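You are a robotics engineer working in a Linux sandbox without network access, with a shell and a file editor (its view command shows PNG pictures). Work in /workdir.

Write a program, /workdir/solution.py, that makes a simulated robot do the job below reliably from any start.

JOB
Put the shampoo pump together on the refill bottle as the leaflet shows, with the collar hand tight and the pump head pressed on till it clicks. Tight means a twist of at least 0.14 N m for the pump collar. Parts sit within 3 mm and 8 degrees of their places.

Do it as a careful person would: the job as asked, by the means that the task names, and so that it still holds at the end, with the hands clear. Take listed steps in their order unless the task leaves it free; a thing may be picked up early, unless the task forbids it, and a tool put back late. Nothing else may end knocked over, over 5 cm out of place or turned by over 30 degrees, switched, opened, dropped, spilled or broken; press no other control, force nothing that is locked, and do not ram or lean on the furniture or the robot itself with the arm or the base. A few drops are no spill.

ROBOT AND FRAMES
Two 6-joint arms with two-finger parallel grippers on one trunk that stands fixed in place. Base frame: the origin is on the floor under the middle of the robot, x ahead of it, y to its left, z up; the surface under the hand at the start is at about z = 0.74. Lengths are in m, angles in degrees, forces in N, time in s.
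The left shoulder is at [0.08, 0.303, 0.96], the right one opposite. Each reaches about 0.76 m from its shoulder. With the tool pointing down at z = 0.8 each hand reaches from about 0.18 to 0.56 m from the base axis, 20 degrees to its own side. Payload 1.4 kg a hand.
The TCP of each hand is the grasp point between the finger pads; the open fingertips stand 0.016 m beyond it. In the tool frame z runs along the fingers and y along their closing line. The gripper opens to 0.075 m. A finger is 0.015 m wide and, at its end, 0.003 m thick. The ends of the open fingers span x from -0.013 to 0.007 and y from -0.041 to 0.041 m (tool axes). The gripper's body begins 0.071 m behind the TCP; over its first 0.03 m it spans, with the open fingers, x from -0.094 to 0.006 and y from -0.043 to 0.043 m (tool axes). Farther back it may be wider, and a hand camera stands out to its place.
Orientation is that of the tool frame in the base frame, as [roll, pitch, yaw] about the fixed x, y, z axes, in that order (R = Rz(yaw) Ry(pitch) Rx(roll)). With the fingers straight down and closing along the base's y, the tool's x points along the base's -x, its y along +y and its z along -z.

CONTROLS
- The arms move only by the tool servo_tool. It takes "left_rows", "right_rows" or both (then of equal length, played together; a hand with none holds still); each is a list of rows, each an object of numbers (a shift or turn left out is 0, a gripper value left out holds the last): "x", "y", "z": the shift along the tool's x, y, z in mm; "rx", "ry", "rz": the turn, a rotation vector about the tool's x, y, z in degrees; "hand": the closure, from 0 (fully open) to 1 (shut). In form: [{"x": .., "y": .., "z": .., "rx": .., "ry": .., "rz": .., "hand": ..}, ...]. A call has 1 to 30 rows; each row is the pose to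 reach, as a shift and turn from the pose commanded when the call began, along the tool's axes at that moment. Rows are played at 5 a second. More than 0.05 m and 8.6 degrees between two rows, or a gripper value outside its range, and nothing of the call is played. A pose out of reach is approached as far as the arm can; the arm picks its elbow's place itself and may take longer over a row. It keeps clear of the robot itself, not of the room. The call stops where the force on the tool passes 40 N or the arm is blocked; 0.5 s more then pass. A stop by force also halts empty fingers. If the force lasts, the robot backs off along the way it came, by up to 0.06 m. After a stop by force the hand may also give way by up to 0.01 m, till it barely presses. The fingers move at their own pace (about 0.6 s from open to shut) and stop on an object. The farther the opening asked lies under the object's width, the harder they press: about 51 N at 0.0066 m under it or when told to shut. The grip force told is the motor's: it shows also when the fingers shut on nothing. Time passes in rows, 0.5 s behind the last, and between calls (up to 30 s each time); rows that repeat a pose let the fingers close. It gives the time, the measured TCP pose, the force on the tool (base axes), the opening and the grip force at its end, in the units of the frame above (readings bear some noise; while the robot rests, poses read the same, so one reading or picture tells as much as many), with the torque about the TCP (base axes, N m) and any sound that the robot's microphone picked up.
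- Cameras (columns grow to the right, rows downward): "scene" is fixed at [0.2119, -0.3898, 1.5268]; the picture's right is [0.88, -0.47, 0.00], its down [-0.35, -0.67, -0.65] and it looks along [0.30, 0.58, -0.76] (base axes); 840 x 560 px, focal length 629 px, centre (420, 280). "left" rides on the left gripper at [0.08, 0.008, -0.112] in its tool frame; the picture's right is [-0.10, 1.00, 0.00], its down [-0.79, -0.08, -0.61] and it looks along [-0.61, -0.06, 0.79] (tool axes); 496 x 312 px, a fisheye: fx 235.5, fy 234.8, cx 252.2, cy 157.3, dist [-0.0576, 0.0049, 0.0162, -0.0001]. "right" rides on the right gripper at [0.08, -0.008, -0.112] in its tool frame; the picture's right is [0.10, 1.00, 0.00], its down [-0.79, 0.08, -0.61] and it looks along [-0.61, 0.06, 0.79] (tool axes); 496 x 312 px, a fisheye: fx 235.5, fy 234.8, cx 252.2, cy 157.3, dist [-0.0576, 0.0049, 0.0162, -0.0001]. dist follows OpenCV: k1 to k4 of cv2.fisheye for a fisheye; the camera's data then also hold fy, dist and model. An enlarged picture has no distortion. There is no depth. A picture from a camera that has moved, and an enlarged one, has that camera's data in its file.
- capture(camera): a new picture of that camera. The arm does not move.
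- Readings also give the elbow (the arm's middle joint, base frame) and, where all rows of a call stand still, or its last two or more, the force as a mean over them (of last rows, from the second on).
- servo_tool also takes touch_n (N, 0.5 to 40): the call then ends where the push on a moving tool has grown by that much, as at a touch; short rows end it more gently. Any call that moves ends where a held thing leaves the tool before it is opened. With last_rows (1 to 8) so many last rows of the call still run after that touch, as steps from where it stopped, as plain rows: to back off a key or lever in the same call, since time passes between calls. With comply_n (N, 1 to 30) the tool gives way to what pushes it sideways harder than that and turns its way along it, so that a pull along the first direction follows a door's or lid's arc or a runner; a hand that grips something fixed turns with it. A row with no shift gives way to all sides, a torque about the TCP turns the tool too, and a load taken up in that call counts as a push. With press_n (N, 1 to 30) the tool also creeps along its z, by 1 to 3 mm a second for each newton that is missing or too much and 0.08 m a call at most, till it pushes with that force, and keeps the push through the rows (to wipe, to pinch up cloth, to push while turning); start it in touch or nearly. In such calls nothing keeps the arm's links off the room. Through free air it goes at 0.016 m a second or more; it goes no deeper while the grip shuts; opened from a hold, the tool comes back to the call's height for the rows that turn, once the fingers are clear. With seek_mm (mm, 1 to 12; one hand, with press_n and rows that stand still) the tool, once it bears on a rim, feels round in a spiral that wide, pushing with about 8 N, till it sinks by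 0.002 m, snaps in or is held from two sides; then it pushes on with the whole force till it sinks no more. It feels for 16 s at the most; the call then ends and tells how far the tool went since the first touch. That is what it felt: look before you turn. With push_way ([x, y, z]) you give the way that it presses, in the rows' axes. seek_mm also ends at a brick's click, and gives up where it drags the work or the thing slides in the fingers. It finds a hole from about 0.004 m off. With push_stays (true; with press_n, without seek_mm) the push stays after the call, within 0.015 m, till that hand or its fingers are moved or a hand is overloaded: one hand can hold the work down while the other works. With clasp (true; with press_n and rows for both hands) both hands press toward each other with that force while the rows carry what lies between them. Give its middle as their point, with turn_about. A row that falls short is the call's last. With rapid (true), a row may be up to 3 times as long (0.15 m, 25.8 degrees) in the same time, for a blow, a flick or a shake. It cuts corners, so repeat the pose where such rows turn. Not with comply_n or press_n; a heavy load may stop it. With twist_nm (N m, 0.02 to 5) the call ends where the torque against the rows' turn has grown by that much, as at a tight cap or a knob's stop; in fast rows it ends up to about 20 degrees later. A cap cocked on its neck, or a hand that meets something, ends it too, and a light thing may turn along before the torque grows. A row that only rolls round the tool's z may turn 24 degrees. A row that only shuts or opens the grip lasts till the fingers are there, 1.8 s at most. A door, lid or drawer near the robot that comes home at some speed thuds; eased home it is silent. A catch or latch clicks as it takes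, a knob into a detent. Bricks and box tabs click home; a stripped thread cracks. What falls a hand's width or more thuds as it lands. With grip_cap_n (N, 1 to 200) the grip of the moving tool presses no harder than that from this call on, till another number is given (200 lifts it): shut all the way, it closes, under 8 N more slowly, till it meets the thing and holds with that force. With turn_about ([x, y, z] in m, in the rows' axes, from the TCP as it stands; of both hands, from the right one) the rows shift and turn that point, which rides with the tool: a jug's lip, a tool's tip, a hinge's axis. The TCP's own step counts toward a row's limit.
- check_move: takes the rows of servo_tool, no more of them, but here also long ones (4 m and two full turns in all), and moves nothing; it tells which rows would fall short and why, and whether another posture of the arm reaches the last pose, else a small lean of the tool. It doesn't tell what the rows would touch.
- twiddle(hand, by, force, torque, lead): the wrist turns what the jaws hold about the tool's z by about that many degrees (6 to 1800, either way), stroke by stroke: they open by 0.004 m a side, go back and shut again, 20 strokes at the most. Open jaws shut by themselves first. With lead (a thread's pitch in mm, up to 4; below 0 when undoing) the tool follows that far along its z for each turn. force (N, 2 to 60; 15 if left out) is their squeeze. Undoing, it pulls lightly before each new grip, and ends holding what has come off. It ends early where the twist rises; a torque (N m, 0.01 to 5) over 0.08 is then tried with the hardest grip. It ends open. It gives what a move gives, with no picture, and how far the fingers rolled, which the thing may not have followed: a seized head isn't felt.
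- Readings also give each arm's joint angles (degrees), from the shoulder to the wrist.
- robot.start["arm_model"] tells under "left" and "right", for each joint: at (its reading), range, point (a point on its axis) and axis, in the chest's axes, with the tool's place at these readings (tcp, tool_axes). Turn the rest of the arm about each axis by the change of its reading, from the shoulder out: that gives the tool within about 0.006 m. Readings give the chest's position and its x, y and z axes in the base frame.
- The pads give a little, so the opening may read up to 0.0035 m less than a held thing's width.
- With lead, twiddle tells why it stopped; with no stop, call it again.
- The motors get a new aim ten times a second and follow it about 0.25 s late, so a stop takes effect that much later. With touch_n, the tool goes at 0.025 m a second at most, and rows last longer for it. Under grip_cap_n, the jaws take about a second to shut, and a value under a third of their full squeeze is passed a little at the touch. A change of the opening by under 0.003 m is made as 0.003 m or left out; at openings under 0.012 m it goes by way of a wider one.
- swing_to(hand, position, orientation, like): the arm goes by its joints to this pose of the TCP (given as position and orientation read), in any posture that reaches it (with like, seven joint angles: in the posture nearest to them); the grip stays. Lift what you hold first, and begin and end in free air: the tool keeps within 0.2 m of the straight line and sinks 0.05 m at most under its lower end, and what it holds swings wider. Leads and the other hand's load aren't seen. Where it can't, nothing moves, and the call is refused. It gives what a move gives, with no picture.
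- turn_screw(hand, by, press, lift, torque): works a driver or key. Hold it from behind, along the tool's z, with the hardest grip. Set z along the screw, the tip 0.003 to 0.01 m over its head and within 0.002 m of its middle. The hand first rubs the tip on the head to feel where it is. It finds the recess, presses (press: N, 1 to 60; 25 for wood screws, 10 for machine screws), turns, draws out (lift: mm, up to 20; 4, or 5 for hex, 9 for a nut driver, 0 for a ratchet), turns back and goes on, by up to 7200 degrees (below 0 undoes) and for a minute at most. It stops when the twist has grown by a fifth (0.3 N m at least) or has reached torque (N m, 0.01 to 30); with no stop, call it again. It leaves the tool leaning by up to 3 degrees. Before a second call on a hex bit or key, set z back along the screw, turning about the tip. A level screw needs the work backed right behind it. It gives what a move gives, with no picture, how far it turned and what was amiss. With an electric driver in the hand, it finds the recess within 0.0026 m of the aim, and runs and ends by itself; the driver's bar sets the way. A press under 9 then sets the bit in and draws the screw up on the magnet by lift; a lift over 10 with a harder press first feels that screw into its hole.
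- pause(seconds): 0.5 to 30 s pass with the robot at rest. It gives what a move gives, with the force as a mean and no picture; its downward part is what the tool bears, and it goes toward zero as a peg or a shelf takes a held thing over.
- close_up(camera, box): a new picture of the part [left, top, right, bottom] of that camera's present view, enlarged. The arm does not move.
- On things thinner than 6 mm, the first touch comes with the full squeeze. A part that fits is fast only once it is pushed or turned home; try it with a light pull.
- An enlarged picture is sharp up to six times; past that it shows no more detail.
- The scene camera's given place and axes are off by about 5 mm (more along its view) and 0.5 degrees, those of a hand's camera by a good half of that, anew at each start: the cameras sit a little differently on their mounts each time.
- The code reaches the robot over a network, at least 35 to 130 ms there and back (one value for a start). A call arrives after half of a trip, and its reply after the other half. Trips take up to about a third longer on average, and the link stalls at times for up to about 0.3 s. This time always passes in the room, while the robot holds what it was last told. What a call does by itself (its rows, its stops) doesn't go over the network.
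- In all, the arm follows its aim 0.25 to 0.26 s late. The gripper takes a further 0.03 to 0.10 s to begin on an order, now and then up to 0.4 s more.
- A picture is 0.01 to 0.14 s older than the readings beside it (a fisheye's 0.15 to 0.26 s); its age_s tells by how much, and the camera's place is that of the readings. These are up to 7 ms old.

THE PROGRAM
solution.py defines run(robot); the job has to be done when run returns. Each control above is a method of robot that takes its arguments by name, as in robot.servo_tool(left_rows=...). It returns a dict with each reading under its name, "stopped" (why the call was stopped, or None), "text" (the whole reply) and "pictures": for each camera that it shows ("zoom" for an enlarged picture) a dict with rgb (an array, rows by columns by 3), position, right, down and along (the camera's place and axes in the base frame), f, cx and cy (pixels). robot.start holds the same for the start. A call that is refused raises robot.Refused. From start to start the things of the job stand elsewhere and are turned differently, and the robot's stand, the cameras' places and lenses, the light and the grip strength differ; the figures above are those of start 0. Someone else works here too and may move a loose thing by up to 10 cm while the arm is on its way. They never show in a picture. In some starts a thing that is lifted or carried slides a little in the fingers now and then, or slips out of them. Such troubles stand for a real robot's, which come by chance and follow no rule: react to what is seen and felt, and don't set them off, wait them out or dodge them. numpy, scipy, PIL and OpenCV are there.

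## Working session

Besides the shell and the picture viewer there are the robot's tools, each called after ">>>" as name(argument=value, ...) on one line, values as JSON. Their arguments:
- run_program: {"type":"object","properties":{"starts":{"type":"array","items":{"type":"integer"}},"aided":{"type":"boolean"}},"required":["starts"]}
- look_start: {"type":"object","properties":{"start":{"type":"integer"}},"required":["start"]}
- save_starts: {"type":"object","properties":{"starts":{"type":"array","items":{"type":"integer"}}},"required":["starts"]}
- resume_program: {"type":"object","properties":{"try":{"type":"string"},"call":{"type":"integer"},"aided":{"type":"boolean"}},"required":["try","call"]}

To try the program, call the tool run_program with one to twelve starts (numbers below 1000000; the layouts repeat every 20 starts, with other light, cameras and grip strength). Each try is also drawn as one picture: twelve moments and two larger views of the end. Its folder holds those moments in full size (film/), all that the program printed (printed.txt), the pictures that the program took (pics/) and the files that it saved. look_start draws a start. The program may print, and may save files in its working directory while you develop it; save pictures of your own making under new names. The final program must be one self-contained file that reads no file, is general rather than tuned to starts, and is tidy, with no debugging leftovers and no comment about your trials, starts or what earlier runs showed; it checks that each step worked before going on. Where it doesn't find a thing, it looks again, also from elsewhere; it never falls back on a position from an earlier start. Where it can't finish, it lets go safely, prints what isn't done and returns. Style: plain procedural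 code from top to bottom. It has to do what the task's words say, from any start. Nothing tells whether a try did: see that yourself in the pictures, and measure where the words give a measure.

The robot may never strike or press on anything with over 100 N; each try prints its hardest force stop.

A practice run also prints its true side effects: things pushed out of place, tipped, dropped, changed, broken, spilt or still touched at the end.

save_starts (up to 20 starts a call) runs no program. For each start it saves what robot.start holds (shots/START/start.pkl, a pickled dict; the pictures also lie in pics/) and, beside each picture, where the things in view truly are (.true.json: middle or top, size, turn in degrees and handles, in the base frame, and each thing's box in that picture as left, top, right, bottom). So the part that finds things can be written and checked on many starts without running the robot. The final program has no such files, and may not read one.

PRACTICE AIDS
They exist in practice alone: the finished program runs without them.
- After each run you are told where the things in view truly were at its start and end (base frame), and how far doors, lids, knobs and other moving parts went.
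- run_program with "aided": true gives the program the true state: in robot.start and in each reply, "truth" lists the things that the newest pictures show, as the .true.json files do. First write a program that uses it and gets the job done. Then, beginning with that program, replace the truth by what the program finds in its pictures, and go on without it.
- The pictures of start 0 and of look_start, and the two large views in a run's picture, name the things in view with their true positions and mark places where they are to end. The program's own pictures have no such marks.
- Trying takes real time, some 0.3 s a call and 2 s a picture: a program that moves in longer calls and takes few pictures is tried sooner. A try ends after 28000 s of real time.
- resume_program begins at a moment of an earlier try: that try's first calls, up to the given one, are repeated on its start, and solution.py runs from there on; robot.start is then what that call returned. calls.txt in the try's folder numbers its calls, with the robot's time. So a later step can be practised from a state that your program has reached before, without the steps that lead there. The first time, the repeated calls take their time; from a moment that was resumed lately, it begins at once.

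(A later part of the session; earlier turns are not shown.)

```bash
cd /workdir && cat src/h_calib.py src/i_find.py
```

```text
# ---------------------------------------------------------------- calibrating the arms by their own pictures

def fit_mount(robot, hand):
    """Correct the camera's place on the gripper by where it sees the two fingertips."""
    T, half = tool(hand), arms[hand]["opening"] / 2
    views = [close_up(robot, hand, at(T, [0, side * half, 2]), 24) for side in (-1, 1)]
    for view in views:
        view.update(hands=[], doubt=np.array([4, 4, 6, 0.01, 0.01, 0.01]))
    dump(hand + "_tips.pkl", (views, T, half))  # DEBUG
    guesses = {side: (FINGERTIPS[side], T @ shift(y=side * half), T, np.full(6, 0.01)) for side in (-1, 1)}
    _, support, cameras = fit(views, guesses, reaches=(7, 7, 5, 3, 2, 1.4, 1, 1))
    log("mount", hand, support, gap(T @ arms[hand]["mount"], cameras[views[0]["stand"]]))  # DEBUG
    seen = min(support.values()) > 0.25
    if seen:
        arms[hand]["mount"] = inv(T) @ cameras[views[0]["stand"]]
    return seen


def features(lens, grey, mask):
    """Rays to the distinctive spots of a fisheye picture, and their descriptors."""
    large = cv2.resize(grey, None, fx=2, fy=2, interpolation=cv2.INTER_CUBIC)
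    spots, marks = cv2.SIFT_create(1200, contrastThreshold=0.02).detectAndCompute(large, mask)
    flat = (np.array([spot.pt for spot in spots]) + 0.25) / 2 - 0.5 - [lens["cx"], lens["cy"]]
    flat /= [lens["f"], lens["fy"]]
    angles = np.linspace(0, 1.4, 300)
    angle = np.interp(norm(flat), bent(lens, angles), angles)
    return np.c_[unit(flat) * np.sin(angle)[:, None], np.cos(angle)], np.sqrt(marks / marks.sum(1, keepdims=True))


def tracks(shots):
    """Spots that three or more pictures share: for each sighting its picture, its spot and its ray."""
    masks = {}
    for hand in SIDE:
        own_body = np.percentile([shot["grey"] for shot in shots if shot["hand"] == hand], 85, axis=0) < 110
        masks[hand] = cv2.resize(1 - cv2.dilate(own_body.astype(np.uint8), np.ones((7, 7))), None, fx=2, fy=2)
    found = [features(arms[shot["hand"]]["lens"], shot["grey"], masks[shot["hand"]]) for shot in shots]
    first = np.cumsum([0] + [len(rays) for rays, _ in found])
    links = []
    for i, j in itertools.combinations(range(len(shots)), 2):
        alike = found[i][1] @ found[j][1].T
        best, (second, top) = alike.argmax(1), np.partition(alike, -2, axis=1)[:, -2:].T
        own = np.flatnonzero((alike.argmax(0)[best] == np.arange(len(best))) & (1 - top < 0.55 * (1 - second)))
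        if len(own) >= 15:
            a, b = found[i][0][own], found[j][0][best[own]]
            _, good = cv2.findEssentialMat(a[:, :2] / a[:, 2:], b[:, :2] / b[:, 2:], np.eye(3), cv2.USAC_DEFAULT,
                                           0.999, 0.003)
            if good is not None and good.sum() >= 14:
                links.append(np.c_[first[i] + own, first[j] + best[own]][good.ravel() > 0])
    links = np.concatenate(links).T
    _, spot = connected_components(coo_matrix((np.ones(links.shape[1]), links), (first[-1],) * 2), directed=False)
    shot = np.repeat(np.arange(len(shots)), np.diff(first))
    seen = coo_matrix((np.ones(len(spot)), (spot, shot))).toarray()
    keep = ((seen.sum(1) >= 3) & (seen.max(1) == 1))[spot]
    return shot[keep], np.unique(spot[keep], return_inverse=True)[1], np.vstack([rays for rays, _ in found])[keep]


def totals(index, values):
    out = np.zeros((index.max() + 1, *values.shape[1:]))
    np.add.at(out, index, values)
    return out


def calibrate(shots):
    """Find the joints' zero errors and the cameras' and shoulders' true places by bundle adjustment.

    Returns the spots that the pictures share, in the base frame.
    """
    shot, spot, rays = tracks(shots)
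    nominal = {hand: arms[hand]["mount"] for hand in SIDE}
    own = {"left": slice(0, 18), "right": slice(18, 36)}
    doubt = np.r_[np.concatenate([[2.0] * 6 + [arms[hand]["mount doubt"]] * 3 + [0.25] * 3 + [8, 3, 2, 0.3, 0.3, 0.001]
                                  for hand in own]), np.full(6 * len(shots), 0.1)]
    x, count = np.zeros(len(doubt)), len(shots)

    def camera(i, x):
        hand = shots[i]["hand"]
        offset, mount, base = x[own[hand]].reshape(3, 6)
        arms[hand].update(offset=offset, mount=moved(nominal[hand], TIPS, mount),
                          base=moved(np.eye(4), shift(60, 300 * SIDE[hand], 960), base))
        return true_pose(hand, shots[i]["q"] + x[36 + 6 * i:42 + 6 * i]) @ arms[hand]["mount"]

    for step, scale in enumerate([0.1] * 3 + [0.03] * 3 + [0.01] * 4 + [0.004] * 4 + [0.002] * 8):
        if step in (0, 10):
            J = np.zeros((count, 6, len(x)))
            for i in range(count):
                columns, here = own[shots[i]["hand"]], camera(i, x)
                J[i, :, columns] = np.transpose([gap(here, camera(i, x + d / 100)) * 100 for d in np.eye(len(x))[columns]])
                J[i, :, 36 + 6 * i:42 + 6 * i] = J[i, :, columns][:, :6]
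            J = J.reshape(6 * count, -1)
        cameras = np.array([camera(i, x) for i in range(count)])
        eye, ray = cameras[shot, :3, 3], np.einsum("nij,nj->ni", cameras[shot, :3, :3], rays)
        if step == 0:
            flat = np.eye(3) - ray[:, :, None] * ray[:, None]
            spots = np.linalg.solve(totals(spot, flat + 1e-6 * np.eye(3)), totals(spot, flat @ eye[..., None]))[..., 0]
            depth = (totals(spot, ((spots[spot] - eye) * ray).sum(1)) / np.bincount(spot))[spot]
            depth = np.where(depth > 100, np.clip(depth, 200, 3000), 1500)
            spots = totals(spot, eye + ray * depth[:, None]) / np.bincount(spot)[:, None]
        way = unit(spots[spot] - eye)
        root = 2 / np.sqrt(scale ** 2 + norm(way - ray) ** 2)[:, None, None]
        miss = root * (way - ray)[..., None]
        by_spot = root * (np.eye(3) - way[:, :, None] * way[:, None]) / norm(spots[spot] - eye)[:, None, None]
        by_camera = np.concatenate([-by_spot, root * RAD * np.cross(np.eye(3), ray[:, None])], 2)
        loose = np.linalg.inv(totals(spot, by_spot.mT @ by_spot) + 3e-6 * np.eye(3))
        pull = totals(spot, by_spot.mT @ miss)
        both = np.zeros((count, len(spots), 6, 3))
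        both[shot, spot] = by_camera.mT @ by_spot
        through, both = [m.transpose(0, 2, 1, 3).reshape(6 * count, -1) for m in (both @ loose, both)]
        firm, push = -through @ both.T, -through @ pull.ravel()
        for i in range(count):
            rows = by_camera[shot == i].reshape(-1, 6)
            firm[6 * i:6 * i + 6, 6 * i:6 * i + 6] += rows.T @ rows
            push[6 * i:6 * i + 6] += rows.T @ miss[shot == i].ravel()
        change = -np.linalg.solve(J.T @ firm @ J + np.diag(doubt ** -2.0), J.T @ push + x / doubt ** 2)
        x += change
        spots -= (loose @ (pull + (both.T @ J @ change).reshape(-1, 3, 1)))[..., 0]
    for i in range(count):
        camera(i, x)
    log("calibration", len(spots), np.bincount(shot), np.median(norm(way - ray)) * 235, x[:18], x[18:36], x[36:].std())  # DEBUG
    return spots[totals(spot, norm(way - ray)) / np.bincount(spot) < 0.003]


# ---------------------------------------------------------------- finding things

WORKSPACE = np.array([[290.0, -430], [680, 560]])
STANDING, LYING, UPSIDE_DOWN = (0, 24), (80, 100), (156, 180)
STANCES = {"seal": [STANDING, UPSIDE_DOWN], "barrel": [(75, 105)], "spring": [STANDING, LYING],
           "piston": [STANDING, LYING], "collar": [STANDING, LYING, UPSIDE_DOWN], "head": [STANDING, LYING, UPSIDE_DOWN],
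           "bottle": [(0, 0)]}


def covered(view, bodies):
    """Which pixels of a view the bodies cover, with a little to spare."""
    mask = np.zeros(view["rgb"].shape[:2], np.uint8)
    for body, T, _ in bodies:
        for piece in body["pieces"]:
            if at(inv(view["T"]) @ T, piece)[:, 2].max() > 10:
                cv2.fillConvexPoly(mask, cv2.convexHull(project(view, at(T, piece)).astype(np.int32)), 1)
    return cv2.dilate(mask, np.ones((7, 7))) > 0


def sample(view, picture, points, others):
    """The values of a picture made from a view at points in space; NaN where the view does not show them."""
    picture = np.pad(np.where(covered(view, [*view["hands"], *others]), np.nan, picture), 1, constant_values=np.nan)
    column, row = np.clip(project(view, points) + 1.5, 0, len(picture) - 1).astype(np.int32).T
    return picture[row, column]


def presence(views, body, points, others):
    """How well the views agree that each point is filled with the body's colour, from 0 to 1."""
    total, count = np.full(len(points), np.log(0.2), np.float32), np.ones(len(points), np.float32)
    live = np.arange(len(points))
    for view in views:
        like = likeness(body["colour"], view["rgb"], view["table"])
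        if body["wiry"]:
            size = int(5 * view["f"] / norm(points[len(points) // 2] - view["T"][:3, 3])) + 2
            like = cv2.morphologyEx(like, cv2.MORPH_CLOSE, np.ones((size, size)))
        values = sample(view, np.log(0.08 + cv2.blur(like, (3, 3))), points[live], others)
        total[live] += np.nan_to_num(values)
        count[live] += np.isfinite(values)
        live = live[(count[live] < 6) | (total[live] > count[live] * np.log(0.12))]
    return np.exp(total / count)


def plan_view(views, mix, region, cell, height, others):
    """What the views agree on for a level plane, as a mix of tones. Returns its grid and the values there."""
    grid = np.mgrid[tuple(slice(a, b, cell) for a, b in zip(*region))]
    points = np.c_[grid.reshape(2, -1).T, np.full(grid[0].size, height)]
    layers = np.array([sample(view, (tones(cv2.blur(view["rgb"], (3, 3))) - view["table"]) @ mix, points, others)
                       for view in views])
    layers[0, np.isnan(layers).all(0)] = 0
    return grid, np.nanmedian(layers, 0).reshape(grid[0].shape), np.isfinite(layers).sum(0).reshape(grid[0].shape)


def find_boards(views):
    """Enter the two boards in places: pale rectangles in a plan of the table that is made from all the views."""
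    cell = 2.5
    grid, plan, _ = plan_view(views, [-5, -3.2, 1], WORKSPACE, cell, TABLE + 5, around())
    plan = plan.clip(-0.3, 0.5)
    yaws, scores = np.arange(-134, -45, 1.5), []
    for yaw in yaws:
        score = 0
        for side, (length, away) in enumerate([(75, 82), (82, 75)] * 2):
            u, v, _ = at(rz(-yaw - 90 * side), np.mgrid[-48:49, -48:49, :1].reshape(3, -1).T * cell).T
            step = (abs(v) < length) * (away - u) * np.exp(-((away - u) / 6) ** 2)
            score += np.sqrt(cv2.filter2D(plan, -1, step.reshape(97, 97) / abs(step).sum()).clip(0))
        scores.append(score)
    scores, found = np.array(scores), []
    for _ in BOARDS:
        k, i, j = np.unravel_index(scores.argmax(), scores.shape)
        found.append(shift(*grid[:, i, j], TABLE) @ rz(yaws[k]))
        log("  board", found[-1], yaws[k], scores.max())  # DEBUG
        scores[:, norm(np.moveaxis(grid, 0, -1) - grid[:, i, j]) < 150] = 0
    log("  next", scores.max())  # DEBUG
    for name, T in zip(BOARDS, sorted(found, key=lambda T: -T[1, 3])):
        poses, _, _ = fit(best_views(views, name, T, 12), {name: guess(name, T, (4, 1, 0.01, 2))}, around())
        places[name] = poses[name]


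def probes(body, inner, outer, count=140):
    """Points near the body's surface, at signed distances between inner and outer."""
    corners = np.vstack(body["pieces"])
    points = np.random.default_rng(0).uniform(corners.min(0) - outer - 1, corners.max(0) + outer + 1, (20000, 3))
    d = distance(body, points)
    return points[(d > inner) & (d < outer)][:count]


def glints(views, others, region):
    """Poses for the ball, with scores: small cool patches that have warm wood all round them."""
    ring = (abs(norm(np.moveaxis(np.mgrid[-7:8, -7:8], 0, -1)) - 6) < 0.6).astype(np.uint8)
    found = []
    for floor in (TABLE, TABLE + 8):
        grid, cool, count = plan_view(views, [-1, 1, 0], region + [[-12], [12]], 1.5, floor + 8.5, others)
        score = (cv2.blur(cool, (4, 4)) - cv2.dilate(cool, ring)) * (count > 1)
        peaks = np.argwhere(score == cv2.dilate(score, np.ones((15, 15))))
        found += [(shift(*grid[:, i, j], floor), score[i, j]) for i, j in peaks]
    return sorted(found, key=lambda item: -item[1])[:4]


def candidates(views, name, others, region):
    """For each way in which a thing may rest, the poses that best fill the space that has its colour, with scores."""
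    body, rng = LOOKS[name], np.random.default_rng(0)
    cell, top = (5, 870) if name == "bottle" else (3, 806)
    low = np.r_[region[0], TABLE - 4]
    grid = np.mgrid[tuple(slice(a, b, cell) for a, b in zip(low, [*region[1], top]))].astype(np.float32)
    points = grid.reshape(3, -1).T
    volume = presence(views, body, points, others)
    odds = np.maximum(volume.astype(float) - 0.2, 1e-3) ** 3
    volume = np.pad(volume.reshape(grid.shape[1:]), 1)
    inside, outside = probes(body, -2, -0.4) - body["middle"], probes(body, 3, 7) - body["middle"]
    hull = np.vstack(BODIES[name]["pieces"])
    hull = hull[ConvexHull(hull).vertices] - body["middle"]
    weights = np.r_[np.full(len(inside), 1 / len(inside)), np.full(len(outside), -0.8 / len(outside))]

    def rested(angles, p):
        R = Rotation.from_euler("zyz", angles, degrees=True).as_matrix()
        below = (R[:, 2] @ hull.T).min(1)
        p[:, 2] = np.clip(p[:, 2] + below, TABLE - 3, TABLE + (0 if name == "bottle" else 9)) - below
        index = (np.vstack([inside, outside]) @ R.mT + (p[:, None] - low)) / cell + 1
        return angles, p, map_coordinates(volume, index.transpose(2, 0, 1), order=1) @ weights

    found = []
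    for least, most in STANCES[name]:
        limits = np.array([[-999, least, -999], [999, most, 999]])
        angles = rng.uniform(*limits, (1500, 3))
        p = points[rng.choice(len(points), len(angles), p=odds / odds.sum())] - Rotation.from_euler(
            "zyz", angles, degrees=True).apply(inside[rng.integers(len(inside), size=len(angles))])
        angles, p, score = rested(angles, p)
        for size in np.geomspace(1, 0.1, 30):
            turns = rng.normal(size=p.shape) * size * min(700 / body["radius"], 25)
            trial = rested(np.clip(angles + turns, *limits), p + rng.normal(size=p.shape) * size * (2 + body["radius"] / 8))
            better = trial[2] > score
            angles[better], p[better], score[better] = (values[better] for values in trial)
            keep = np.argsort(-score)[:max(int(0.88 * len(score)), 120)]
            angles, p, score = angles[keep], p[keep], score[keep]
        best = []
        for (spin, tilt, yaw), middle, value in zip(angles, p, score):
            T = shift(*middle) @ rz(yaw) @ ry(tilt) @ rz(spin) @ shift(*-body["middle"])
            if len(best) < 2 and all(apart(name, T, other) > body["radius"] for other, _ in best):
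                best.append((T, value))
        found += best
    return [(T, value) for T, value in found if value > 0.75 * max(value for _, value in found)]


def apart(name, A, B):
    """How far two poses of a thing differ, leaving out what its symmetry hides."""
    body = BODIES[name]
    ends = body["middle"] + body["radius"] * np.array([UP, -UP] + [[1, 0, 0]] * (name == "head"))
    turned = norm(at(A, ends[::-1]) - at(B, ends)).max() if name == "spring" else np.inf
    return min(norm(at(A, ends) - at(B, ends)).max(), turned)


def around(*skipped):
    """The bodies that stand about, with their poses, leaving out the named ones."""
    return [(BODIES[name], T, 1.0) for name, T in places.items() if name not in skipped] + list(fixed.values())


def best_views(views, name, T, count):
    """The views that show most of a thing, and largest."""
    worth = []
    for view in views:
        points = visible_edges(view, LOOKS[name], T, [*view["hands"], *around(name)])[0]
        worth.append(len(points) * min(view["f"], 500) / norm(T[:3, 3] - view["T"][:3, 3]) ** 1.5)
    return [views[i] for i in np.argsort(worth)[::-1][:count] if worth[i]]


def guess(name, T, doubt):
    """A guess for fit that may be off by so many mm and degrees, across and along the vertical."""
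    across, high, tilt, yaw = doubt
    frame = shift(*at(T, LOOKS[name]["middle"]))
    return LOOKS[name], T, frame, np.array([across, across, high, tilt, tilt, yaw], float)


def find(views, name, region=WORKSPACE):
    """Search the views for a thing. Returns its likeliest pose and the share of its edges that they bear out."""
    others = around(name, *BOARDS) + [(POST, places[BOARDS[0]], 1)]
    doubt = {"bottle": (5, 3, 0.3, 0.01), "ball": (3, 3, 0.01, 0.01)}.get(name, (4, 3, 12, 12))
    results = [(0, None, 0)]
    for T, score in glints(views, others, region) if name == "ball" else candidates(views, name, others, region):
        if score > 0.05:
            poses, support, _ = fit(best_views(views, name, T, 8), {name: guess(name, T, doubt)}, around(name))
            log("  candidate", name, T, score, poses[name], support[name])  # DEBUG
            results.append((support[name] ** 2 * score, poses[name], support[name]))
    return max(results, key=lambda result: result[0])[1:]


def label_yaw(views, T):
    """How the bottle at T is turned, from the two upright edges of its label, and how plain these are."""
    cameras = fit(views, {"bottle": guess("bottle", T, (0.01, 0.01, 0.01, 0.01))}, around("bottle"))[2]
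    out, heights = disc(1, 0, count=360), np.arange(26, 66, 2.0)
    points = T[:3, 3] + 28.7 * out + heights[:, None, None] * UP
    steps = []
    for view in views:
        view = dict(view, T=cameras[view["stand"]])
        light = sample(view, tones(view["rgb"])[..., 2], points.reshape(-1, 3), around(*built, *BOARDS))
        light = light.reshape(len(heights), -1)
        light[:, (unit(view["T"][:3, 3] - points[0]) * out).sum(1) < 0.25] = np.nan
        step = sum(np.roll(light, -k, 1) - np.roll(light, k, 1) for k in (1, 2, 3, 4)) / 4
        steps.append(np.median(np.nan_to_num(step), 0))
    steps = np.mean(steps, 0)
    score = np.roll(steps, int(LABEL)) - np.roll(steps, -int(LABEL))
    return score.argmax() + 90.0, score.max()


def find_leaflet(spots):
    """A block that covers the leaflet, from the printed spots on its leaning face; else a wall behind the things."""
    spots = spots[(spots[:, 0] > 600) & (spots[:, 0] < 950) & (abs(spots[:, 1]) < 500) & (spots[:, 2] > TABLE + 15)]
    if len(spots) < 15:
        return solid("white", blocks=[box((690, -600, TABLE), (750, 600, TABLE + 320))], spacing=50), np.eye(4), 1.0
    a, b, c = spots[np.random.default_rng(0).integers(len(spots), size=(3, 300))]
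    normals = unit(np.cross(b - a, c - a))
    near = (abs(((spots[:, None] - a) * normals).sum(-1)) < 4) & (norm(normals) > 0.5)
    spots = spots[near[:, near.sum(0).argmax()]]
    back = np.linalg.svd(spots - spots.mean(0))[2][2]
    back *= np.sign(back[0])
    side = unit(np.cross(UP, back))
    T = pose(np.c_[back, side, np.cross(back, side)], spots.mean(0))
    width = at(inv(T), spots)[:, 1]
    T = T @ shift(0, (width.min() + width.max()) / 2, (TABLE - T[2, 3]) / T[2, 2])
    half = max(420 - np.ptp(width) / 2, np.ptp(width) / 2) + 5
    return solid("white", blocks=[box((0, -half, 0), (60, half, 320))], spacing=50), T, 1.0


def headroom(name, T):
    """How far a thing at T is above what it would rest on."""
    points = at(T, BODIES[name]["edges"][:, 0])
    boards = [distance(LOOKS[board], at(inv(places[board]), points)).min() for board in BOARDS]
    return min(points[:, 2].min() - TABLE, *boards)


def level():
    """Tilt and lift the calibrated frame till the things rest on the table and the boards. Returns that change."""
    things, middle, x = [name for name in places if name not in BOARDS], shift(500, 50, TABLE), np.zeros(3)
    for board in BOARDS:
        places[board][2, 3] = TABLE
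    levers = np.array([[1, places[name][1, 3] - 50, 500 - places[name][0, 3]] for name in things]) * [1, RAD, RAD]
    for width in (4, 2, 1, 1):
        change = moved(np.eye(4), middle, np.r_[0, 0, x, 0])
        error = np.array([headroom(name, change @ places[name]) for name in things])
        weighted = levers.T / (1 + (error / width) ** 2) ** 2
        x = np.linalg.solve(weighted @ levers + np.diag([0.02, 2, 2]), weighted @ (levers @ x - error))
    log("level", x, dict(zip(things, error)))  # DEBUG
    for arm in arms.values():
        arm["base"] = change @ arm["base"]
    for name in things:
        places[name] = change @ places[name]
    return change
```

```bash
cd /workdir && cat src/j_plan.py src/k_survey.py
```

```text
# ---------------------------------------------------------------- keeping clear

LIMBS = [solid("white", blocks=[stud(radius, -30, length + 30, 0, 0)], spacing=100)
         for radius, length in ((48, UPPER_ARM), (45, FOREARM), (40, WRIST), (33, 70))]
GIVE = 3.0  # fingertips may come this much closer to the table and the boards than to anything else
BOUNDS = np.array([[60, -560, TABLE - GIVE], [760, 640, 1500]])
REST = np.array([5.0, 9, 105, 80, 90, 0])


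def joints(hand, q):
    """Where the shoulder, the elbow, the two wrist joints and the wrist's motor are."""
    _, points, axes = chain(hand, q + arms[hand]["offset"])
    return at(arms[hand]["base"], [*points[1:5], points[4] + 62 * SIDE[hand] * axes[4]])


def limbs(hand, q, margin):
    ends = joints(hand, q)
    return [(body, pose(tipping(UP, b - a), a), margin) for body, a, b in zip(LIMBS, ends, ends[1:])]


def arm_bodies(hand, q, opening, margin=7.0):
    T = true_pose(hand, q)
    return gripper(T, opening, margin) + [(CAMERA, T, margin)] + limbs(hand, q, margin)


def things(*skipped):
    """The bodies that stand in the way, leaving out the named ones."""
    return [(BODIES[name], shift(z=-GIVE * (name in BOARDS)) @ T, 0)
            for name, T in places.items() if name not in skipped] + list(fixed.values())


def obstacles(hand, *skipped):
    """What a hand has to keep clear of, leaving out the named things."""
    other = OTHER[hand]
    loads = [(BODIES[name], tool(other) @ H, 0) for name, H in arms[other]["holds"].items() if name not in skipped]
    return things(*skipped) + loads + arm_bodies(other, arms[other]["q"], arms[other]["opening"])


def shell(*openings):
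    """Points on a gripper whose jaws stand at these openings."""
    fingers = np.vstack([FINGER_SKIN + [0, opening / 2, 0] for opening in openings])
    return np.vstack([fingers, fingers * [1, -1, 1], PALM_SKIN])


def room(points, bodies, spare=0.0, most=8.0):
    """The least distance, up to most, from points to bodies, less what each point is to have to spare."""
    spare, columns = spare + np.zeros(len(points)), points.T.copy()
    low, high = (columns - spare).min(1), (columns + spare).max(1)
    for body, T, margin in bodies:
        middle, reach = at(T, body["middle"]), abs(T[:3, :3]) @ body["half"] + margin + max(most, 0)
        if (middle - reach < high).all() and (middle + reach > low).all():
            near = (abs(columns - middle[:, None]) - reach[:, None]).max(0) < spare
            if near.any():
                most = min(most, (distance(body, at(inv(T), points[near])) - spare[near]).min() - margin)
    return most


def clearance(hand, q, points, bodies, most=8.0):
    """The room round an arm at q that carries these points. Those far from the fingertips need more of it."""
    T, ends = true_pose(hand, q), joints(hand, q)
    spare = 0.035 * np.hypot(points[:, 0], points[:, 2] - 12)
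    points = at(T, points)
    columns = points.T.copy()
    most = min(most, *((columns - spare).min(1) - BOUNDS[0]), *(BOUNDS[1] - columns.max(1)))
    most = min(most, ends[:, 2].min() - 46 - TABLE)
    if abs(q[3]) > 70 or abs(q[4] - 90) > 45:
        most = room(at(T, CAMERA_BLOCKS[1]), limbs(hand, q, -15)[:3], 0, most)
    if most > 0:
        most = room(points, bodies, spare, most)
    return room(np.vstack([np.linspace(ends[1], ends[2], 7), ends[3:]]), bodies, 50, most)


def laden(hand):
    """Points on a gripper and on what it holds."""
    loads = [at(H, BODIES[name]["skin"]) for name, H in arms[hand]["holds"].items()]
    return np.vstack([shell(arms[hand]["opening"]), *loads])


def raised(T, away):
    return shift(z=away) @ T


def drawn(T, away):
    """The jaws at T, drawn back along the fingers."""
    return T @ shift(z=-away)


def backed(T, away):
    """The jaws at T, drawn back as nearly upward as can be without a move along their closing line."""
    return shift(*away * unit(UP - T[:3, 1] * T[2, 1])) @ T


def route(hand, goal, berth):
    """Joint angles to pass through on a way to the goal that gives everything this berth, or None."""
    start, points, bodies, rng = arms[hand]["q"], laden(hand), obstacles(hand), np.random.default_rng(0)
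    ends = [(true_pose(hand, q)[:3, 3], clearance(hand, q, points, bodies, 20) - 1.5) for q in (start, goal)]

    def passable(q):
        p = true_pose(hand, q)[:3, 3]
        return clearance(hand, q, points, bodies, 20) > min(berth, *(free + berth * norm(p - end) / 160
                                                                         for end, free in ends))

    @functools.cache
    def clear(i, j):
        rows = sweep(hand, nodes[i], nodes[j], 0.6)
        return all(passable(rows[k]) for k in rng.permutation(len(rows)))

    nodes = [start, goal]
    if clear(0, 1):
        return [goal]
    extra = [joints_for(hand, back(true_pose(hand, q), away))
             for q in nodes for away in (30, 70, 120) for back in (raised, drawn)]
    extra += [q + [swing, 0, 0, 0, 0, 0] for q in nodes for swing in (-15, 15)]
    extra += [start + (goal - start) * t - [0, back, 0, 0, 0, 0] for t in (0, 0.5, 1) for back in (8, 20)] + [REST]
    extra += [start + (goal - start) * rng.random() + rng.normal([0, -10, 0, 0, 0, 0], 20) for _ in range(50)]
    nodes += [q for q in extra if q is not None and (q > LOW + 2).all() and (q < HIGH - 2).all() and passable(q)]
    effort = norm((np.array(nodes)[:, None] - nodes) * [1, 1, 1, 0.6, 0.5, 0.4]) + 5
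    ways = [list(itertools.pairwise((0, *via, 1))) for count in (1, 2, 3)
            for via in itertools.permutations(range(2, min(len(nodes), 70 if count < 3 else 22)), count)]
    for way in sorted(ways, key=lambda way: sum(effort[leg] for leg in way)):
        if all(clear(*leg) for leg in (way[0], way[-1], *way)):
            return [nodes[j] for _, j in way]
    return None


# ---------------------------------------------------------------- choosing grasps

FORCE = {"bottle": 35, "seal": 8, "barrel": 25, "ball": 8, "spring": 8, "piston": 12, "collar": 20, "head": 25}
# Where a thing may be taken: the height on it, its width there, and how far out on the fingers.
SPOTS = {"bottle": [(113, 37, 8)], "seal": [(8.5, 37, 12)], "ball": [(6.5, 13, 11.5)], "spring": [(23, 17.8, 10)],
         "barrel": [(88, 24.5, 7), (96, 24.5, 7), (103, 24.5, 7), (104, 24.5, 9.5), (109, 24.5, 8),
                    (127, 26, 12)],
         "piston": [(41, 11.8, 11.5)], "collar": [(22, 45.8, 7)], "head": [(17.5, 28, 10)]}
# Where it may also be taken to be passed on to the other hand.
PASSING_SPOTS = {"seal": [(3.5, 31.2, 13)], "barrel": [(81, 24.5, 9)], "ball": [], "spring": [(7, 17.8, 10)],
                 "piston": [(20, 11.8, 11.5)], "collar": [(12, 45.8, 7)], "head": [(5, 20.8, 11.5)]}
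# For each part: what it is lined up with, and the heights of its foot over the bottle's foot at which it begins
# to fit closely, at which it may be let go at the most, and at which it comes to rest.
Seat = collections.namedtuple("Seat", "base entry drop height")
SEATS = {"seal": Seat("bottle", 122, 119.5, 116), "barrel": Seat("seal", 58, 52, 8),
         "ball": Seat("barrel", 139, 146, 80.5), "spring": Seat("barrel", 139, 133, 95),
         "piston": Seat("barrel", 139, 132, 125), "collar": Seat("barrel", 143, 120, 117),
         "head": Seat("piston", 175, 172, 163)}
TIGHT = 107.0  # the height of the collar's foot when it is screwed home
AZIMUTHS = np.arange(0, 360, 15)
# A hand, the pose of its jaws in a thing's frame, the thing's width there, and how wide the jaws open for it.
Grasp = collections.namedtuple("Grasp", "hand pose width opening")


def stack_top():
    return max(at(places[name], BODIES[name]["skin"])[:, 2].max() for name in built)


def free_hands():
    return [hand for hand in SIDE if not arms[hand]["holds"]]


def grip_pose(height, lean, out):
    """The jaws in a thing's frame, closing across its axis and leaning from it."""
    return shift(z=height) @ ry(180 + lean) @ shift(1, 0, -out)


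def hover(name):
    """How far back from its grasp the jaws wait, clear of a thing."""
    return 85.0 if name == "bottle" and "piston" in built else 50.0


def strain(q):
    """A penalty for joint angles close to their ends, or with the arm stretched out."""
    return ramp(np.minimum(q - LOW, HIGH - q), 14, 2).sum() + 2 * ramp(q[2], 55, 25)


def rating(hand, poses, points, bodies, least):
    """The room that a hand has through these poses, up to 8, less its strain; -99 where that is under least."""
    free, postures = 8, []
    for T in poses[::-1]:
        postures.append(joints_for(hand, T, 3))
        if postures[-1] is None:
            return -99
    for q in postures[::-1]:
        if (free := clearance(hand, q, points, bodies, free)) < least:
            return -99
    return free - max(map(strain, postures))


def lowest(name, G, width):
    """The lowest height to which a part held at G can be brought, with room for the jaws to open."""
    points, bodies = shell(width + 0.6, width + 7), [(BODIES[part], places[part], 0) for part in built]
    heights = np.arange(SEATS[name].height, SEATS[name].drop + 15, 1.5)
    return next((z for z in heights if room(at(places["bottle"] @ shift(z=z) @ G, points), bodies) > -0.6), np.inf)


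def grasps(name, spots, leans):
    """The grasps that a thing's own shape allows: the jaws in its frame at azimuth 0, the width, and the azimuths."""
    own = [(BODIES[part], inv(places[name]) @ places[part], 0) for part in (built if name in built else [name])]
    for (height, width, out), lean in itertools.product(spots, leans):
        G, points = grip_pose(height, lean, out), shell(width + 4)
        fits = [room(at(rz(a) @ G, points), own) > 1.6 for a in (AZIMUTHS if name in ("head", "bottle") else [0])]
        if any(fits):
            yield G, width, np.broadcast_to(fits, AZIMUTHS.shape)


def ways_to_take(hand, name, T, G, width, allowed, least):
    """For each azimuth, how well a hand can take a thing at T, and how wide it should open for it."""
    bodies, results = obstacles(hand, *(built if name in built else [name])), []
    for azimuth, allow in zip(AZIMUTHS, allowed):
        best, P = (-99, 0), T @ rz(azimuth) @ G
        if allow and P[2, 2] < -0.25 and joints_for(hand, P, 3) is not None:
            poses = [backed(P, away) for away in (0, 12, 28, hover(name))]
            for play in (8, 5.5, 3.5):
                if best[0] < play - 1:
                    opening = min(width + 2 * play, OPEN)
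                    value = rating(hand, poses, shell(opening, width), bodies, least)
                    if value > best[0]:
                        own = room(np.vstack([at(P, shell(opening)) for P in poses[:3]]), [(BODIES[name], T, 0)])
                        best = max(best, (min(value, own) if own > 2 else -99, opening))
        results.append(best)
    return np.array(results).T


def ways_to_leave(hand, name, goal, G, width, spare=2.9):
    """For each azimuth, how well a hand can bring a thing down to its goal and leave it there."""
    low, high = 0, hover(name)
    if name in SEATS:
        if (height := lowest(name, G, width)) > SEATS[name].drop - spare:
            return np.full(len(AZIMUTHS), -99.0)
        low, high = height - SEATS[name].height, stack_top() + 12 - goal[2, 3]
    bodies, points = things(name, *built), shell(width + 20)
    heights = (low, (low + high) / 2, max(high, low + 30))
    return np.array([rating(hand, [shift(z=up) @ goal @ rz(azimuth) @ G for up in heights], points, bodies, 4)
                     for azimuth in AZIMUTHS]) - low / 10 - 3 * (1 + G[2, 2])


def stances(name):
    """The poses that a lying thing may be taken to have: the spring is the same at both ends."""
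    return [places[name]] + [places[name] @ shift(z=2 * BODIES[name]["middle"][2]) @ rx(180)] * (name == "spring")


def choose_grasp(name, goal, least):
    """The best grasp for taking a thing straight to a goal, with its rating and the stance that it goes with."""
    options, keyed = [(-99, None, None)], name in ("head", "bottle")
    spots = [(places["collar"][2, 3] - TABLE + 18, 45.8, 8)] if name in built and "collar" in built else SPOTS[name]
    for (G, width, allowed), hand, T in itertools.product(grasps(name, spots, range(-110, 111, 10)), free_hands(),
                                                          stances(name)):
        here, openings = ways_to_take(hand, name, T, G, width, allowed, least)
        if here.max() > -50:
            there = ways_to_leave(hand, name, goal, G, width)
            score = here + (there if keyed else there.max())
            k = score.argmax()
            options.append((score[k], Grasp(hand, rz(AZIMUTHS[k]) @ G, width, openings[k]), T))
    return max(options, key=lambda option: option[0])


def meeting_poses(hand, rng):
    """Easy poses of a hand in the free air between the two arms."""
    poses = [pose(R, rng.uniform([290, -130, 900], [470, 130, 1080])) for R in Rotation.random(2500, rng).as_matrix()]
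    return [T for T in poses if joints_for(hand, T, 12) is not None]


def meeting(name, giving, taking, poses):
    """The best of these poses for one hand to hold a thing out to the other, with its rating."""
    giver, taker, step, options = giving.hand, taking.hand, inv(giving.pose) @ taking.pose, [(-99, None)]
    carried = np.vstack([shell(giving.width + 14), at(inv(giving.pose), BODIES[name]["skin"])])
    for T in [T for T in poses if joints_for(taker, T @ step, 10) is not None][:12]:
        first, second = joints_for(giver, T), joints_for(taker, T @ step)
        bodies = things(name) + [(body, P, 15) for body, P, _ in things(name)]
        given = rating(giver, [T, drawn(T, 50)], carried, bodies + limbs(taker, second, 15), 4)
        taken = rating(taker, [T @ step, drawn(T @ step, 50)], shell(taking.opening), bodies + limbs(giver, first, 15), 4)
        options.append((given + taken - (norm(first - REST) + norm(second - REST)) / 60, T))
    return max(options, key=lambda option: option[0])


def choose_handover(name, goal, least):
    """The best way to take a thing in one hand and pass it to the other, which brings it to the goal.

    Returns its rating, the two grasps, the stance that they go with, and where the first hand holds the thing out.
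    """
    rng, pairs = np.random.default_rng(0), []
    takers = {hand: [] for hand in SIDE}
    for (G, width, allowed), hand in itertools.product(grasps(name, SPOTS[name], range(-110, 111, 10)), SIDE):
        there = ways_to_leave(hand, name, goal, G, width)
        there = np.where(allowed, there if name == "head" else there.max(), -99)
        takers[hand] += [(value, Grasp(hand, rz(azimuth) @ G, width, width + 16))
                         for value, azimuth in zip(there, AZIMUTHS) if value > -50]
    loose = list(grasps(name, SPOTS[name] + PASSING_SPOTS[name], range(-180, 180, 15)))
    for (G, width, allowed), hand, T in itertools.product(loose, SIDE, stances(name)):
        for here, opening, azimuth in zip(*ways_to_take(hand, name, T, G, width, allowed, least), AZIMUTHS):
            if here > -50:
                giving = Grasp(hand, rz(azimuth) @ G, width, opening)
                pairs += [(here + there + rng.normal(0, 2), here + there, giving, taking, T)
                          for there, taking in takers[OTHER[hand]]]
    poses, options = {hand: meeting_poses(hand, rng) for hand in SIDE}, [(-99, None, None, None, None)]
    for _, value, giving, taking, T in sorted(pairs, key=lambda pair: -pair[0])[:3000]:
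        bodies = gripper(giving.pose, giving.width + 10, 6) + gripper(giving.pose, giving.width, 6)
        points = at(taking.pose, shell(taking.opening, taking.width))
        free = room(points, bodies + [(CAMERA, giving.pose, 6)])
        if free > 2 and room(at(drawn(taking.pose, 20), shell(taking.opening)), bodies) > 2:
            ease_of_it, P = meeting(name, giving, taking, poses[giving.hand])
            options.append((value + 1.5 * free + ease_of_it, giving, taking, T, P))
            if sum(option[0] > -50 for option in options) > 30:
                break
    return max(options, key=lambda option: option[0])


def collar_grip(azimuth):
    """The pose of the jaws that turn the collar, at an azimuth in the base frame."""
    return pose(rz(azimuth), places["collar"][:3, 3]) @ grip_pose(25, 0, 9)


def choose_hold():
    """How one hand holds the bottle while the other turns the collar.

    Returns a rating, the grasp on the bottle, and the azimuths from which and to which a stroke may go.
    """
    foot, azimuths, options = places["bottle"][:3, 3], np.arange(0, 720, 10), [(-99, None, 0, 0)]
    for hand, height, lean, azimuth in itertools.product(SIDE, (81, 76, 71), (76, 73, 70, 67), range(0, 360, 5)):
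        T = pose(rz(azimuth), foot) @ grip_pose(height, lean, 10)
        held = rating(hand, [backed(T, away) for away in (0, 40, 85)], shell(OPEN), things(*built), 1)
        if held > -50:
            bodies = things(*built) + arm_bodies(hand, joints_for(hand, T), 57)
            ok = [rating(OTHER[hand], [shift(z=up) @ collar_grip(a) for up in (TIGHT - SEATS["collar"].height, 40)],
                         shell(62), bodies, 3) > -50 for a in azimuths[:36]] * 2
            runs = [[a for a, _ in run] for good, run in itertools.groupby(zip(azimuths, ok), lambda x: x[1]) if good]
            run = max(runs, key=len, default=[0])
            span, middle = min(run[-1] - run[0], 160), (run[0] + run[-1]) / 2
            if span >= 30:
                options.append((held + span / 10, Grasp(hand, inv(places["bottle"]) @ T, 57.2, OPEN),
                                middle + span / 2, middle - span / 2))
    return max(options, key=lambda option: option[0])


# ---------------------------------------------------------------- the first look round

# Joint angles, well above everything on the table, that show it from many sides and turn every joint.
SURVEY = np.array([[-26, 33, 71, 70, 85, -62], [-13, -11, 136, 3, 75, -51], [23, -6, 134, 6, 106, -82],
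                   [14, 39, 61, 79, 96, -20], [12, 29, 77, 65, 105, 50], [5, 13, 109, 20, 58, 71],
                   [-4, -22, 139, 19, 86, -1], [24, -31, 114, 73, 117, 53], [-25, 21, 106, 82, 56, 39]], float)


def wake(robot):
    for hand in SIDE:
        picture = robot.start["pictures"][hand]
        lens = {key: picture[key] for key in ("f", "fy", "cx", "cy", "dist")} | {"size": picture["rgb"].shape[:2]}
        arms[hand] = {"base": np.eye(4), "offset": np.zeros(6), "lens": lens, "holds": {}, "shut": False,
                      "mount": inv(read_pose(robot.start, hand) @ JAWS) @ camera_pose(picture)}
    note(robot.start)
    for hand in SIDE:
        ease(robot, hand)


def look_round(robot):
    """Take both hands through the survey poses. Returns fisheye shots for calibration and enlarged views."""
    shots, views = [], []
    for step, (left, right) in enumerate([(REST, REST), *zip(SURVEY, np.roll(SURVEY, -4, 0))]):
        follow(robot, {hand: sweep(hand, arms[hand]["q"], q) for hand, q in zip(SIDE, (left, right))})
        note(robot.pause(seconds=0.5))
        for hand, s in SIDE.items():
            rgb = robot.capture(camera=hand)["pictures"][hand]["rgb"]
            shots.append({"hand": hand, "q": arms[hand]["q"], "grey": cv2.cvtColor(rgb, cv2.COLOR_RGB2GRAY)})
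            if step == 0:
                arms[hand]["table"] = np.median(tones(rgb[10:90, 150:350]), (0, 1))
                arms[hand]["mount doubt"] = 0.4 if fit_mount(robot, hand) else 3
            else:
                views += [close_up(robot, hand, [500, s * y, TABLE], 170) for y in (90, 350)]
    return shots, [view for view in views if view]


def survey(robot):
    """Look round, calibrate the arms, and enter everything that is seen in places."""
    wake(robot)
    shots, views = look_round(robot)
    spots = calibrate(shots)
    for hand, arm in arms.items():
        arm["table"] = np.median([tones(view["rgb"][::8, ::8]) for view in views if view["hand"] == hand], (0, 1, 2))
    for view in views:
        locate_view(view)["table"] = table_tones(view["rgb"], arms[view["hand"]]["table"])
    fixed.update(deck=(DECK, np.eye(4), 1.0), leaflet=find_leaflet(spots))
    find_boards(views)
    for name in ("bottle", "collar", "piston", "seal", "barrel", "head", "spring", "ball"):
        T, support = find(views, name)
        if support > SEEN:
            places[name] = T
        if support < 0.65:
            unsure.add(name)
    fixed["leaflet"] = find_leaflet(at(level(), spots))
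```

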